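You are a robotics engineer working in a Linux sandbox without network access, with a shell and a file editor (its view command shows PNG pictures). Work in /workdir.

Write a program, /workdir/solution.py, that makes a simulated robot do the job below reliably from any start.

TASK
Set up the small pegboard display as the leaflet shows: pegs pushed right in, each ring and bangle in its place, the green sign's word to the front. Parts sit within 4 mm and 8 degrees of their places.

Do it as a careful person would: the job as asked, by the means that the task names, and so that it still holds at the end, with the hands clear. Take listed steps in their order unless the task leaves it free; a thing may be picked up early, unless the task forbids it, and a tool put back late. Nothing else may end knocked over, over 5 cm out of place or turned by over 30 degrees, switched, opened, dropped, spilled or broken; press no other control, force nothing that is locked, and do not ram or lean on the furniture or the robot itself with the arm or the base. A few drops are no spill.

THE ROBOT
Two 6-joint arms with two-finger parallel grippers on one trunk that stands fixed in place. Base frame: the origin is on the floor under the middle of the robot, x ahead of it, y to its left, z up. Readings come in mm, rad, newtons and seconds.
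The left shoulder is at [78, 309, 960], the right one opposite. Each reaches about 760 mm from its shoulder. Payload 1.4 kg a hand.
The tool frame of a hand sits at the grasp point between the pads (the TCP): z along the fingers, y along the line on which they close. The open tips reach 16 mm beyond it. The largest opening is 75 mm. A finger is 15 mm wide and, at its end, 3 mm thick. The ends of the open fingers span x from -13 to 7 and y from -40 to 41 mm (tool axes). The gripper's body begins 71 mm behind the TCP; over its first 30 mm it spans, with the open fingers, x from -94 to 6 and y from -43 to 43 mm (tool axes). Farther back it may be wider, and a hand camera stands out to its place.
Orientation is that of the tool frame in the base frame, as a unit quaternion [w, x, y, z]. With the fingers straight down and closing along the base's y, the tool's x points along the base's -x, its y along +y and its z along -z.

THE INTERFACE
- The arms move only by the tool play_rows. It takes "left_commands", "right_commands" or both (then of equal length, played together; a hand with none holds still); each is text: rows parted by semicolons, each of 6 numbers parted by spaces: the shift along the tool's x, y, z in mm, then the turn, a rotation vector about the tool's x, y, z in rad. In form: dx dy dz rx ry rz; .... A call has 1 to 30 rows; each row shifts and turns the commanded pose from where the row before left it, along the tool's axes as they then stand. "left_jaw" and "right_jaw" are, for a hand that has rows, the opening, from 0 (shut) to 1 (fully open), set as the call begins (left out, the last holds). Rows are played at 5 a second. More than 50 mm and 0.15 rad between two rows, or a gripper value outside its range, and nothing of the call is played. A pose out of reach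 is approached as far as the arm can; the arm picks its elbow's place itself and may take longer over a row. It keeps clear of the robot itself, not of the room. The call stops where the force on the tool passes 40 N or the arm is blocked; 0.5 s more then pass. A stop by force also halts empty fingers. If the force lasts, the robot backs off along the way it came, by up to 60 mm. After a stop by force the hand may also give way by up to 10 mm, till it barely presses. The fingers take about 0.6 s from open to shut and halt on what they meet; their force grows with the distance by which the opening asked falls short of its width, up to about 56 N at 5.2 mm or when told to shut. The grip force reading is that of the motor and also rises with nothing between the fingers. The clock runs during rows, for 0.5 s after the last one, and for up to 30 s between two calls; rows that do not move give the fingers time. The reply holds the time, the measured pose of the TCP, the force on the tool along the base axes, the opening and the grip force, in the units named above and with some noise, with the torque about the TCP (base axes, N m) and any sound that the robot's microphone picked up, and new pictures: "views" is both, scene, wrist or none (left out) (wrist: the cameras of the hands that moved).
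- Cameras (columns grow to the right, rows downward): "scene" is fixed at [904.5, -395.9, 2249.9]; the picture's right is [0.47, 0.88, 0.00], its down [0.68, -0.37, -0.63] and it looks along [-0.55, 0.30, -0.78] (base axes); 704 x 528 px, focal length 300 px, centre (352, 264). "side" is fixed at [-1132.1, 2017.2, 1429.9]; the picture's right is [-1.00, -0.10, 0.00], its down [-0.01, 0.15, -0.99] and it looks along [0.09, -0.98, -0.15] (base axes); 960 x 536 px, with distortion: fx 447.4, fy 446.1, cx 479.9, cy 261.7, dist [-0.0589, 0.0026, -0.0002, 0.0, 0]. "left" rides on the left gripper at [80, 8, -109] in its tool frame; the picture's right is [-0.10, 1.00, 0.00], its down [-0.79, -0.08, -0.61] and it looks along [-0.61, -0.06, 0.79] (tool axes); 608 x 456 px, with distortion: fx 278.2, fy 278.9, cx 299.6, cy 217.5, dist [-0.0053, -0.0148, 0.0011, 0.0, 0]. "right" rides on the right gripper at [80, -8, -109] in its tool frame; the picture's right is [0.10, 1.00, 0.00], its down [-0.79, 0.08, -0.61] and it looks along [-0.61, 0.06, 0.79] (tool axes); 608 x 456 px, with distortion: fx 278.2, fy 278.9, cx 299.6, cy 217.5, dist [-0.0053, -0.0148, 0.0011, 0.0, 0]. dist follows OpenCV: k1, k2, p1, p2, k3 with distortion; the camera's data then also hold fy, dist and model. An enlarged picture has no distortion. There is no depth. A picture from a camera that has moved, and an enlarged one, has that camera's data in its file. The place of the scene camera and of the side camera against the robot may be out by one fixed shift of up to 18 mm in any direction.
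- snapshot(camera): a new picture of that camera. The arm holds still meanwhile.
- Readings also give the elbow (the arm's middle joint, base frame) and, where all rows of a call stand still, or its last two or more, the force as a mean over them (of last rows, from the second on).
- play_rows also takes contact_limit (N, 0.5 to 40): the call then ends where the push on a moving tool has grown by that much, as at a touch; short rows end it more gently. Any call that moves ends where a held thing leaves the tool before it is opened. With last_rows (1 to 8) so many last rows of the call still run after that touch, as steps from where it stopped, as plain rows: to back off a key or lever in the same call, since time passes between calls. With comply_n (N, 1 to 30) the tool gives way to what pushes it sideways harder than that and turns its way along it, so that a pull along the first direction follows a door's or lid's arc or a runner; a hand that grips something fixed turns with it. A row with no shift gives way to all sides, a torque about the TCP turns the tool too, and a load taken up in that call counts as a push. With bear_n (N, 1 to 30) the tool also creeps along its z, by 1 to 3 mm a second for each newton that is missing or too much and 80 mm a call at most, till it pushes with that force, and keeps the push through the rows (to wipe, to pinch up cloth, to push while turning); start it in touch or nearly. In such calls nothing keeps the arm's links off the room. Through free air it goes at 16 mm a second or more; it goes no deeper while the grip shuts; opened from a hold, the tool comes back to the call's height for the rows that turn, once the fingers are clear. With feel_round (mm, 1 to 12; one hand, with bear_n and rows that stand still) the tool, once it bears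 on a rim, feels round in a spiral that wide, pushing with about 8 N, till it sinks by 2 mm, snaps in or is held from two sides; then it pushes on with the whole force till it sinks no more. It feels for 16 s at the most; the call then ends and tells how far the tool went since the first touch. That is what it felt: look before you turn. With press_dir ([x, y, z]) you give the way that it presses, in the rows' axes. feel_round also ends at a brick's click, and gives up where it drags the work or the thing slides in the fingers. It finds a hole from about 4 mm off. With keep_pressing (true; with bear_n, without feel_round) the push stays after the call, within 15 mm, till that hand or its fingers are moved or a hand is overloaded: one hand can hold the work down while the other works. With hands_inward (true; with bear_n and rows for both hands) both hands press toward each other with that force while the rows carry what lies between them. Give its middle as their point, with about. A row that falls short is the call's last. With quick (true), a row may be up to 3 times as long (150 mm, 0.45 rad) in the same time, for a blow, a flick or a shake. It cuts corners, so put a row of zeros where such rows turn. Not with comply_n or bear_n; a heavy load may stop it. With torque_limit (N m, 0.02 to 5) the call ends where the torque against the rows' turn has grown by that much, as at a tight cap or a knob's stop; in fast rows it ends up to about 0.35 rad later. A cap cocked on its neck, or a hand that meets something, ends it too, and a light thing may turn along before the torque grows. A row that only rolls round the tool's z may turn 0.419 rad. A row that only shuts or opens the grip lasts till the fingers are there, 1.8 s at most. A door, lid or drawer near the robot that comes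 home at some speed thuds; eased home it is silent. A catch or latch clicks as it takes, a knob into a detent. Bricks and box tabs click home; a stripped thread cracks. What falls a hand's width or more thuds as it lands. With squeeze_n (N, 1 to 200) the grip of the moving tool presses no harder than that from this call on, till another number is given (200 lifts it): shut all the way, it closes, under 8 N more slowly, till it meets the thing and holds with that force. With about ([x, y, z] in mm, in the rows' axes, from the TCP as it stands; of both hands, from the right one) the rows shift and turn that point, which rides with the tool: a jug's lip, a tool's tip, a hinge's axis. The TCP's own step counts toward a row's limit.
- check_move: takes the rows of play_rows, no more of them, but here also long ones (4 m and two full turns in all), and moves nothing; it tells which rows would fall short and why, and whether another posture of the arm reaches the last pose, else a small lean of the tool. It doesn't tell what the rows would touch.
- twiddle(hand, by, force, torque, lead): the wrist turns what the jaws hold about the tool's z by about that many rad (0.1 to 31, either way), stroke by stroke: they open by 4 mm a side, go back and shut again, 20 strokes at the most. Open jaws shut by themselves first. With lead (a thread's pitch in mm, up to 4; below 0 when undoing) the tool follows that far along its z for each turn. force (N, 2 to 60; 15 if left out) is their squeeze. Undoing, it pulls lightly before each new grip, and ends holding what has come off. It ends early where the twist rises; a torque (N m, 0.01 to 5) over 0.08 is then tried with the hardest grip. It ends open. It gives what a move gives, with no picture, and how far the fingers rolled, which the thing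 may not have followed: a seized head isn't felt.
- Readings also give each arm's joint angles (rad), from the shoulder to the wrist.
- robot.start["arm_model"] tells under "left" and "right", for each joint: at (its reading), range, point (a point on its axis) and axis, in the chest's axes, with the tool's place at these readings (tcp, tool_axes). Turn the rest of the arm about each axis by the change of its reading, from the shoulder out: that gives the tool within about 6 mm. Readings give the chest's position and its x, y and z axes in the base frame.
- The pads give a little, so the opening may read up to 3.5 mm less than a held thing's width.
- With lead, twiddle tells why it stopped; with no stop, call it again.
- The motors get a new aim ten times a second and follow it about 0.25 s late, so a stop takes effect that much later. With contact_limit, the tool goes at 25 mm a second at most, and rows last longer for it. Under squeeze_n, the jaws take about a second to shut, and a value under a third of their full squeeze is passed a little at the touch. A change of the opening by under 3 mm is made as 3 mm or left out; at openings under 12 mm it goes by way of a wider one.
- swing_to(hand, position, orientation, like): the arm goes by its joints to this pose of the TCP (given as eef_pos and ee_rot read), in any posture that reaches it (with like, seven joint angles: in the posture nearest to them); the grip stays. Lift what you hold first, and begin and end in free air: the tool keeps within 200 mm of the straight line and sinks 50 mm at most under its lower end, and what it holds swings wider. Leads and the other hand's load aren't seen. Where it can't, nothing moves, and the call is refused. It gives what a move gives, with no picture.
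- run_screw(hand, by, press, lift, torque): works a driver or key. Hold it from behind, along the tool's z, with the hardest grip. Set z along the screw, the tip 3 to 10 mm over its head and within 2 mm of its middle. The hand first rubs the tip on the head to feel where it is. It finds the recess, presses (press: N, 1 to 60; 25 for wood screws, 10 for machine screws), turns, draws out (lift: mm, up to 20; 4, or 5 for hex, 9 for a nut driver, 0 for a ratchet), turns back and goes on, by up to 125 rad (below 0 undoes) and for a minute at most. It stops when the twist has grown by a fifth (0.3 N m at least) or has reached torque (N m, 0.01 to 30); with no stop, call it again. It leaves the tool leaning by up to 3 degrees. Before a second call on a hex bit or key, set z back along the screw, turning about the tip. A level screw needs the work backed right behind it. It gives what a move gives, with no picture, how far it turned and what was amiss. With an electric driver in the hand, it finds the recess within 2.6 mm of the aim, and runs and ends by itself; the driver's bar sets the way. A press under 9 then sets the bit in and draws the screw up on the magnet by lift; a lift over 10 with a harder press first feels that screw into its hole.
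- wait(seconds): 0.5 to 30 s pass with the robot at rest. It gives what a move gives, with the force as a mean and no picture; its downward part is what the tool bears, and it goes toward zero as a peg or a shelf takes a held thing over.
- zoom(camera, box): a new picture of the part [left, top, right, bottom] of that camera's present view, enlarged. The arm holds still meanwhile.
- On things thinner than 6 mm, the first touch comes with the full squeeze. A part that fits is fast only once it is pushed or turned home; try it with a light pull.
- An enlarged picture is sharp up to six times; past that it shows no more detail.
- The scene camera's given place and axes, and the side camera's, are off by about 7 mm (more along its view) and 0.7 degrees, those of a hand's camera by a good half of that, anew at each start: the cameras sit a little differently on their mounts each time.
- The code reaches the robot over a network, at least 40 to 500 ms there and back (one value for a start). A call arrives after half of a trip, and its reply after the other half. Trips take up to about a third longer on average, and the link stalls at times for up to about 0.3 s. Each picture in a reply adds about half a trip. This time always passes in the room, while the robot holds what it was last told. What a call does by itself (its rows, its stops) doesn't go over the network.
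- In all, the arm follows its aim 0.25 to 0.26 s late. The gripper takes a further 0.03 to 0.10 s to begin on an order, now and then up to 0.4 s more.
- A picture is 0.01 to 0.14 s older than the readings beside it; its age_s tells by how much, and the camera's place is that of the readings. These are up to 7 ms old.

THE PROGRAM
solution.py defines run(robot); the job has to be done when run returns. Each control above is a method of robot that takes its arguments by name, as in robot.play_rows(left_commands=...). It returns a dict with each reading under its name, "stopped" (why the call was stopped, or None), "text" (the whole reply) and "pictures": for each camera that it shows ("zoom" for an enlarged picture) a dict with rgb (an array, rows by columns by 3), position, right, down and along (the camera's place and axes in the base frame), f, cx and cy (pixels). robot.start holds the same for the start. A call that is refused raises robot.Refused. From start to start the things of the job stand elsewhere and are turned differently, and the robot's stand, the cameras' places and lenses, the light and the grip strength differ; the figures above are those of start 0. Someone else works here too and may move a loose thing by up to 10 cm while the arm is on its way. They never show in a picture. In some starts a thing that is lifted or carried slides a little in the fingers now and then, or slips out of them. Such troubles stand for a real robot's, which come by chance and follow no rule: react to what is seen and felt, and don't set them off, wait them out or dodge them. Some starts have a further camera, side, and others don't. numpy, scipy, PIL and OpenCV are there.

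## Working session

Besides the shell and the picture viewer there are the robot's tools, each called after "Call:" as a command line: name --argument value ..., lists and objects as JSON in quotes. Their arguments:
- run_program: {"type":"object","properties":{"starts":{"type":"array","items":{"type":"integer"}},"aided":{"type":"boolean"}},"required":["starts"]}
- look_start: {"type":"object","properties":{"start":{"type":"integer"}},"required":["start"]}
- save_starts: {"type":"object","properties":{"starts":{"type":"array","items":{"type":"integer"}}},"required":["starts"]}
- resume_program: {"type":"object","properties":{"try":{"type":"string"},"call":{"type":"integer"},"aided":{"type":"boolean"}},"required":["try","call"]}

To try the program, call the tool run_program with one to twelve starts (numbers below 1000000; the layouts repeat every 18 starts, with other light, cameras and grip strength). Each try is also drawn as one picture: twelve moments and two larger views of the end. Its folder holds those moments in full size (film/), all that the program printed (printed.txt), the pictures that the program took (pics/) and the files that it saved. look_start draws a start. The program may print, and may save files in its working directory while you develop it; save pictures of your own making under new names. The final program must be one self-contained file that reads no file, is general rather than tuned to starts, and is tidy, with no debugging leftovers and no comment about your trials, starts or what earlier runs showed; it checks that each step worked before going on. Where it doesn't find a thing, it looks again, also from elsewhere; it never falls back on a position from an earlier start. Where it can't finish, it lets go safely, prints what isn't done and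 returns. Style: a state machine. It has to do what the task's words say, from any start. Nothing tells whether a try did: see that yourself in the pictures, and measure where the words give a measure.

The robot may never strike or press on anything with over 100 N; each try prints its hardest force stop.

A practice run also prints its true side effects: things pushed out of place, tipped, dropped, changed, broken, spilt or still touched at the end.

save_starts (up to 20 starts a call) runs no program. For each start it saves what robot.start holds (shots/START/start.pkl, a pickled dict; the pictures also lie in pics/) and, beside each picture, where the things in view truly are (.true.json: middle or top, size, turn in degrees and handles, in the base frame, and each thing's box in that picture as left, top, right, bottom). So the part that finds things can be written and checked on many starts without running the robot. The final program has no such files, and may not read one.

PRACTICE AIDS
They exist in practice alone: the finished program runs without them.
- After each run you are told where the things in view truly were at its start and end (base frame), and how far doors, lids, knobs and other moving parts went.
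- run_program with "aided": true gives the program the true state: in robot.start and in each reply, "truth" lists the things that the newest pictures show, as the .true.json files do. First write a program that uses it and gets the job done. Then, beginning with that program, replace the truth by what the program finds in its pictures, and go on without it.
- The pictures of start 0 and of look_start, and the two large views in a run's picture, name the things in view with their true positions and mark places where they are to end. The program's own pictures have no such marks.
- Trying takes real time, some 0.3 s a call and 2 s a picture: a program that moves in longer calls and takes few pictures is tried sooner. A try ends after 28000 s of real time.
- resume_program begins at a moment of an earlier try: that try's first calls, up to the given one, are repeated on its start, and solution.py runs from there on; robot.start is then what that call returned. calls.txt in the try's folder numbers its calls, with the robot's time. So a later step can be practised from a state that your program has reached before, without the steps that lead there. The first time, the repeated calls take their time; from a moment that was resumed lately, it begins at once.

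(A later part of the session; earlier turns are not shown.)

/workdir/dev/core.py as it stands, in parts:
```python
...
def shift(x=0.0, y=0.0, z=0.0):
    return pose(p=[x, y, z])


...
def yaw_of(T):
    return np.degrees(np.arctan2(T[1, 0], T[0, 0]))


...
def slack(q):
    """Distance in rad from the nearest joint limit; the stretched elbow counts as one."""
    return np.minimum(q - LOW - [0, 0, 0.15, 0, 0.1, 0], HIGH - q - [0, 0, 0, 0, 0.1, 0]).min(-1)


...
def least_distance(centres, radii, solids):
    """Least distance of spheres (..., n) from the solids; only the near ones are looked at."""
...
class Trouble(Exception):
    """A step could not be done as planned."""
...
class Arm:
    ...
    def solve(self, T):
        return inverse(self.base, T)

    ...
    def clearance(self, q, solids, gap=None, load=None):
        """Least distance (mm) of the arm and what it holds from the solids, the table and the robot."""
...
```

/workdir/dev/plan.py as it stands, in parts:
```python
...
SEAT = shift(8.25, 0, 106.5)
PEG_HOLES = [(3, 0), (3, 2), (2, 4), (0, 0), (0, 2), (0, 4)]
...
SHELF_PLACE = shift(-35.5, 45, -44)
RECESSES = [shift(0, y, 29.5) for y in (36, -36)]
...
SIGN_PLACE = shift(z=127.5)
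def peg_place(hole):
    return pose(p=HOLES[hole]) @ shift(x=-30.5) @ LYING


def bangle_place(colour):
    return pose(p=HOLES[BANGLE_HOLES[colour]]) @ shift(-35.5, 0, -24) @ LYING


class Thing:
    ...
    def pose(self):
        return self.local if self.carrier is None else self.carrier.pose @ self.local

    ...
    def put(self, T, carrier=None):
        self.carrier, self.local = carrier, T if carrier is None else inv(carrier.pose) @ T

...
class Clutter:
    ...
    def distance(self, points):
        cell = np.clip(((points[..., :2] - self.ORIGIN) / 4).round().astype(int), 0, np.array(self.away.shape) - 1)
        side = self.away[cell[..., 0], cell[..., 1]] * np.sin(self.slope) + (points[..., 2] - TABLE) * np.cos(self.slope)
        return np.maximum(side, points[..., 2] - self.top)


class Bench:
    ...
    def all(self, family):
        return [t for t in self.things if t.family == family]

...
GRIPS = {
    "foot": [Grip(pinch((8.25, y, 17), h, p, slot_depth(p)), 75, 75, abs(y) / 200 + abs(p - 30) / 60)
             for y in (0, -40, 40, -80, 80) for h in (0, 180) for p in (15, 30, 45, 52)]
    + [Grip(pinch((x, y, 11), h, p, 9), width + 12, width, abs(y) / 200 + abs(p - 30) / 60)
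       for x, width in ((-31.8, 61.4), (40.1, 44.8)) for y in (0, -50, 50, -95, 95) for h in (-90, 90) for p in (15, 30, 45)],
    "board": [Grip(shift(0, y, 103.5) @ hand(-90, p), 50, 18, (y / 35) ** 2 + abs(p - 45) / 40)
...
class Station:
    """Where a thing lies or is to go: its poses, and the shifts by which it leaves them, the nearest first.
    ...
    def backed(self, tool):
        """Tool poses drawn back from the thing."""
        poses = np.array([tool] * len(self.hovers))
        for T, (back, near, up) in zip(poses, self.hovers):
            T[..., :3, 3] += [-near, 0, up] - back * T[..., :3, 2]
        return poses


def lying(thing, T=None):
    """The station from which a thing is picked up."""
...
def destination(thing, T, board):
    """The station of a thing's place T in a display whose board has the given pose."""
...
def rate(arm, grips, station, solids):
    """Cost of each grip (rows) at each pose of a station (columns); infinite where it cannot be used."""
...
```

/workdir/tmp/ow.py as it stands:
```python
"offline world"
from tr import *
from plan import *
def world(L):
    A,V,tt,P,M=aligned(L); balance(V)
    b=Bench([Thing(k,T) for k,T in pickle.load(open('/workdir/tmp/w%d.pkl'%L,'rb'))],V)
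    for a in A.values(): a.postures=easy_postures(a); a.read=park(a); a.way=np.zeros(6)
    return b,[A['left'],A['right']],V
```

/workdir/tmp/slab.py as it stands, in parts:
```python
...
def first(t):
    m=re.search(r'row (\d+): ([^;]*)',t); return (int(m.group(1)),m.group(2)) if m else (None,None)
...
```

```bash
cd /workdir/dev; cat >> plan.py <<'EOF'


# ---------------------------------------------------------------- where the foot has to stand

RIM = np.array([(x, y, 0) for x in np.linspace(-62.5, 62.5, 9) for y in np.linspace(-150, 150, 21)
                if abs(x) > 62 or abs(y) > 149])


def spot_of(T):
    return np.array([T[0, 3], T[1, 3], yaw_of(T)])


def standing(spots):
    """Poses of the foot at spots (x, y, yaw in degrees)."""
    x, y, a = np.moveaxis(np.asarray(spots, float), -1, 0)
    c, s, o = np.cos(np.radians(a)), np.sin(np.radians(a)), 0 * a
    return np.stack([c, -s, o, x, s, c, o, y, o, o, o + 1, o + TABLE + 17, o, o, o, o + 1], -1).reshape(a.shape + (4, 4))


def sweep(a, b):
    """Spots on the straight way from a to b, both included."""
    return np.linspace(a, b, int(max(np.linalg.norm((b - a)[:2]) / 8, abs(b[2] - a[2]) / 3)) + 2)


def display(bench, F):
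    """The things in the leaflet's order, each with its place when the foot stands at F."""
    B = F @ SEAT
    return ([(bench.board, B)] + [(peg, B @ peg_place(hole)) for peg, hole in zip(bench.all("peg"), PEG_HOLES)]
            + [(bench.shelf, B @ SHELF_PLACE)]
            + [(cone, B @ SHELF_PLACE @ T) for cone, T in zip(bench.all("cone"), RECESSES)]
            + [(t, B @ bangle_place(t.kind)) for t in bench.all("bangle")] + [(bench.sign, B @ SIGN_PLACE)])


def board_grips(bench, arm):
    """The grips by which the board can be lifted from its rack."""
    costs = rate(arm, GRIPS["board"], lying(bench.board), []).min(1)
    return [g for g, cost in zip(GRIPS["board"], costs) if np.isfinite(cost)]


def awkwardness(bench, arms, F):
    """The highest cost of mounting any of the parts when the foot stands at F."""
    solids, worst = bench.foot.solids(F) + [bench.rack, bench.cradle] + bench.clutter, 0.0
    for thing, T in display(bench, F):
        grips = board_grips(bench, arms[0]) if thing is bench.board else [g for g in GRIPS[thing.family] if g.places]
        station = destination(thing, T, F @ SEAT)
        worst = max(worst, min(rate(arm, grips, station, solids).min() for arm in arms))
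        solids += thing.solids(T)
        if np.isinf(worst):
            break
    return worst


def reach_costs(bench, arms, spots):
    """For many spots of the foot: how near board, sign and shelf are to the limits of the arms' reach."""
    total = np.zeros(len(spots))
    for thing, T, grips, users in ((bench.sign, SEAT @ SIGN_PLACE, GRIPS["sign"], arms[:1]),
                                   (bench.board, SEAT, board_grips(bench, arms[0]), arms[:1]),
                                   (bench.shelf, SEAT @ SHELF_PLACE, [g for g in GRIPS["shelf"] if g.places], arms)):
        station, left = destination(thing, T, SEAT), np.isfinite(total)
        tools = station.poses[None] @ np.array([g.pose for g in grips])[:, None]
        stops = standing(spots[left])[:, None, None, None] @ np.array(
            [tools, station.backed(tools)[0], pose(p=station.way[-1]) @ tools])
        costs = []
        for arm in users:
            q = arm.solve(stops)
            room = slack(q - arm.offset).min(1).max(-1) - 0.04
            costs.append(np.where(room > 0, 0.12 / np.abs(room) + [g.cost for g in grips], np.inf).min(1, initial=np.inf))
        total[left] += np.min(costs, 0)
    return total


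def in_the_way(bench, gaps, margin, moved_off):
    """Cost of clearing each of many ways of the foot; gaps tells their distances from a list of solids."""
    fixed = gaps([bench.rack, bench.cradle] + bench.clutter[:1] + bench.board.solids())
    cost = np.where(fixed > margin - 4, 6 / np.maximum(fixed, 1), np.inf)
    blockers = {}
    for thing in bench.things:
        if thing.kind not in ("foot", "board") and thing not in moved_off:
            gap = gaps(thing.solids())
            blockers[thing] = gap < margin
            cost += np.where(gap < margin, {"sign": 2.5, "shelf": 2.0, "peg": 4.0}.get(thing.kind, 1.2), 0.3 * (gap < 20))
    return cost, blockers


def slide_gaps(start, goals):
    """Gives the least distances of straight slides from the start to each goal from some solids."""
    spots = start + (goals - start)[:, None] * np.linspace(0.15, 1, 7)[:, None]
    T = standing(spots)
    points = (RIM @ np.swapaxes(T[..., :3, :3], -1, -2) + T[..., None, :3, 3] - 11 * UP).reshape(len(goals), -1, 3)
    return lambda solids: least_distance(points, np.zeros(points.shape[1]), solids)


def foot_plan(bench, arms):
    """Spots through which to slide the foot, and the things that have to be moved off first."""
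    here = spot_of(bench.foot.pose)
    corners, blocking = [here], []
    if abs(here[2]) > 75:
        centres = np.array([(x, y, here[2]) for x in np.arange(500, 650, 6.0) for y in here[1] + np.arange(-150, 151, 10.0)])
        middles, slides = standing(centres)[:, None, :3, 3] - 11 * UP, slide_gaps(here, centres)
        cost, blockers = in_the_way(bench, lambda solids: np.minimum(slides(solids), np.min(
            [s.distance(middles)[:, 0] for s in solids], 0) - np.hypot(62.5, 150)), 12, [])
        cost += np.linalg.norm(centres[:, :2] - here[:2], axis=1) / 150 + np.abs(centres[:, 0] - 560) / 60
        k = int(np.argmin(cost))
        if np.isinf(cost[k]):
            raise Trouble("there is no room to turn the foot round")
        blocking = [t for t in blockers if blockers[t][k]]
        corners += [centres[k], np.r_[centres[k, :2], 20.0]]
    start = corners[-1]
    goals = np.array([(x, y, a) for x in np.arange(460, 650, 8.0) for y in start[1] + np.arange(-120, 121, 15.0)
                      for a in np.arange(-4, 37, 4.0)])
    cost = reach_costs(bench, arms, goals) + np.linalg.norm((goals - start) / [150, 150, 60], axis=1)
    goals, cost = goals[np.isfinite(cost)], cost[np.isfinite(cost)]
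    extra, blockers = in_the_way(bench, slide_gaps(start, goals), 10, blocking)
    best = (np.inf, None)
    for k in np.argsort(cost + extra)[:40]:
        if cost[k] + extra[k] + 1.4 < best[0]:
            best = min(best, (cost[k] + extra[k] + awkwardness(bench, arms, standing(goals[k])), k), key=lambda b: b[0])
    if best[1] is None:
        raise Trouble("there is no place for the foot at which the arms reach all of the display")
    return corners + [goals[best[1]]], blocking + [t for t in blockers if blockers[t][best[1]]]


def stroke(bench, arms, way):
    """The arm and grip that slide the foot farthest along a way of spots, and how many of the spots that takes."""
    solids, grips, feet = bench.solids(bench.foot), GRIPS["foot"], standing(way)
    best = (np.inf, None, None, 0)
    for arm in arms:
        starts = rate(arm, grips, Station(feet[0], [0 * UP]), solids)[:, 0]
        for grip, cost in zip(grips, starts):
            if np.isinf(cost):
                continue
            tools = feet @ grip.pose
            q = arm.solve(np.array([tools, shift(z=26) @ tools]))
            room = arm.room(q).min(0)
            good = (room > 0.04) & (arm.clearance(q, solids, grip.opening).min(0) > 4)
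            good[1:] &= np.abs(np.diff(q[0], axis=0)).max(1) < 0.25
            n = int(np.argmin(np.r_[good, False]))
            if n > 1:
                cost += 0.08 / room[:n].min() + (2 + 5 * (1 - n / len(way))) * (n < len(way))
                best = min(best, (cost, arm, grip, n), key=lambda b: b[0])
    return best[1:]
EOF
cd ../tmp; cat > fp.py <<'EOF'
from ow import *
for L in map(int,sys.argv[1:]):
    b,A,V=world(L); t=time.time(); s='L%d %s awk %.1f'%(L,spot_of(b.foot.pose).round(),awkwardness(b,A,b.foot.pose))
    try:
        c,bl=foot_plan(b,A); s+=' -> %s awk %.1f move %s'%([x.round().tolist() for x in c[1:]],awkwardness(b,A,standing(c[-1])),[x.kind for x in bl])
        for x in bl: x.put(shift(0,2000,0))
        way=np.vstack([c[0]]+[sweep(p,q)[1:] for p,q in zip(c,c[1:])])
        while len(way)>1:
            a,g,n=stroke(b,A,way)
            if a is None: s+=' STUCK %s'%way[0]; break
            s+=' %s g%d n%d'%(a.name[0],GRIPS['foot'].index(g),n); way=way[n-1:]
    except Trouble as e: s+=' '+str(e)
    print(s,'%.0fs'%(time.time()-t),flush=True)
EOF
export OMP_NUM_THREADS=1 OPENBLAS_NUM_THREADS=1; (python fp.py 0 1 2 3 4 5 6 7 8 > c1.txt 2>&1 &) ; python fp.py 9 10 11 12 13 14 15 16 17 > c2.txt 2>&1; sleep 5; cat c1.txt c2.txt
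```

```text
L0 [670. -21.   4.] awk inf -> [[604.0, -6.0, 36.0]] awk 1.6 move ['shelf', 'peg'] r g26 n12 3s
L1 [466.  83.  -2.] awk inf -> [[524.0, 83.0, 16.0]] awk 1.7 move [] l g1 n9 8s
L2 [519. -43.  12.] awk 1.6 -> [[524.0, -43.0, 24.0]] awk 1.7 move [] r g1 n5 8s
L3 [584. 124.   1.] awk inf -> [[604.0, 124.0, 28.0]] awk 1.4 move ['peg', 'cone'] l g17 n10 2s
L4 [600. -35.   7.] awk inf -> [[572.0, -50.0, 36.0]] awk 1.6 move ['peg'] r g2 n11 4s
L5 [564.  16.  -5.] awk inf -> [[540.0, 1.0, 16.0]] awk 1.7 move [] l g17 n8 5s
L6 [491.  55.   9.] awk inf -> [[508.0, 85.0, 8.0]] awk 1.6 move [] l g1 n6 6s
L7 [430. -25.  -0.] awk inf -> [[484.0, -55.0, 8.0]] awk 2.1 move ['cone'] r g1 n9 5s
L8 [494.  85.  -3.] awk inf -> [[492.0, 85.0, 8.0]] awk 1.6 move [] l g1 n5 4s
L9 [536. -16.  -5.] awk inf -> [[508.0, -46.0, 24.0]] awk 1.7 move [] r g1 n11 6s
L10 [ 660.  -59. -175.] awk inf there is no place for the foot at which the arms reach all of the display 1s
L11 [450.   3.   7.] awk inf -> [[492.0, -27.0, 12.0]] awk 1.7 move [] r g1 n8 6s
L12 [670.  26. 179.] awk inf -> [[584.0, 96.0, 179.0], [584.0, 96.0, 20.0], [588.0, 96.0, 24.0]] awk 1.6 move ['sign', 'peg', 'cone', 'cone'] l g6 n38 l g42 n34 18s
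L13 [545.  76.  -1.] awk inf -> [[532.0, 76.0, 12.0]] awk 1.6 move [] l g1 n6 5s
L14 [528. 126.  -3.] awk inf -> [[516.0, 111.0, 12.0]] awk 1.6 move [] l g1 n6 14s
L15 [552. -13.   4.] awk inf -> [[540.0, 17.0, 8.0]] awk 2.0 move [] r g1 n6 9s
L16 [652. 100.  -5.] awk inf -> [[604.0, 70.0, 32.0]] awk 1.4 move ['peg', 'cone'] l g2 n14 2s
L17 [ 674. -109.   18.] awk inf -> [[604.0, -4.0, 36.0]] awk 1.6 move ['sign', 'peg'] r g34 n17 3s
```

```bash
cd /workdir; wc -l dev/*.py; ls tmp | head -100
```

```text
  216 dev/cal.py
  520 dev/core.py
  145 dev/find.py
  525 dev/plan.py
   25 dev/rec.py
  223 dev/see.py
   39 dev/tmplook.py
   17 dev/tmpsurvey.py
   38 dev/tmpx.py
 1748 total
__pycache__
al0.pkl
al1.pkl
al10.pkl
al11.pkl
al12.pkl
al13.pkl
al14.pkl
al15.pkl
al16.pkl
al17.pkl
al2.pkl
al3.pkl
al4.pkl
al5.pkl
al6.pkl
al7.pkl
al8.pkl
al9.pkl
c1.txt
c2.txt
c3.txt
c4.txt
cal1.py
cal2.py
cl.py
col.pkl
col.py
col2.py
design.py
det1.py
det2.py
dg.py
diag1.py
diag2.py
diag3.py
diag4.py
diag5.py
diag_free.pkl
diag_tracks.pkl
draw.py
exp_board.py
exp_insert.py
f.py
fk.py
fp.py
fr.py
kp.py
kp2.py
ld.py
list.py
m.png
m2.png
mk.py
mont.py
o17.png
o9.png
o_011_start0.png
o_011_start10.png
o_014_start8.png
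o_022_start11.png
ortho.py
ow.py
reach1.py
rect.py
rk.py
sg.py
slab.py
t1.py
t2.py
t3.py
tr.py
us.py
vote.py
w0.pkl
w1.pkl
w10.pkl
w11.pkl
w12.pkl
w13.pkl
w14.pkl
w15.pkl
w16.pkl
w17.pkl
w2.pkl
w3.pkl
w4.pkl
w5.pkl
w6.pkl
w7.pkl
w8.pkl
w9.pkl
wd.py
```

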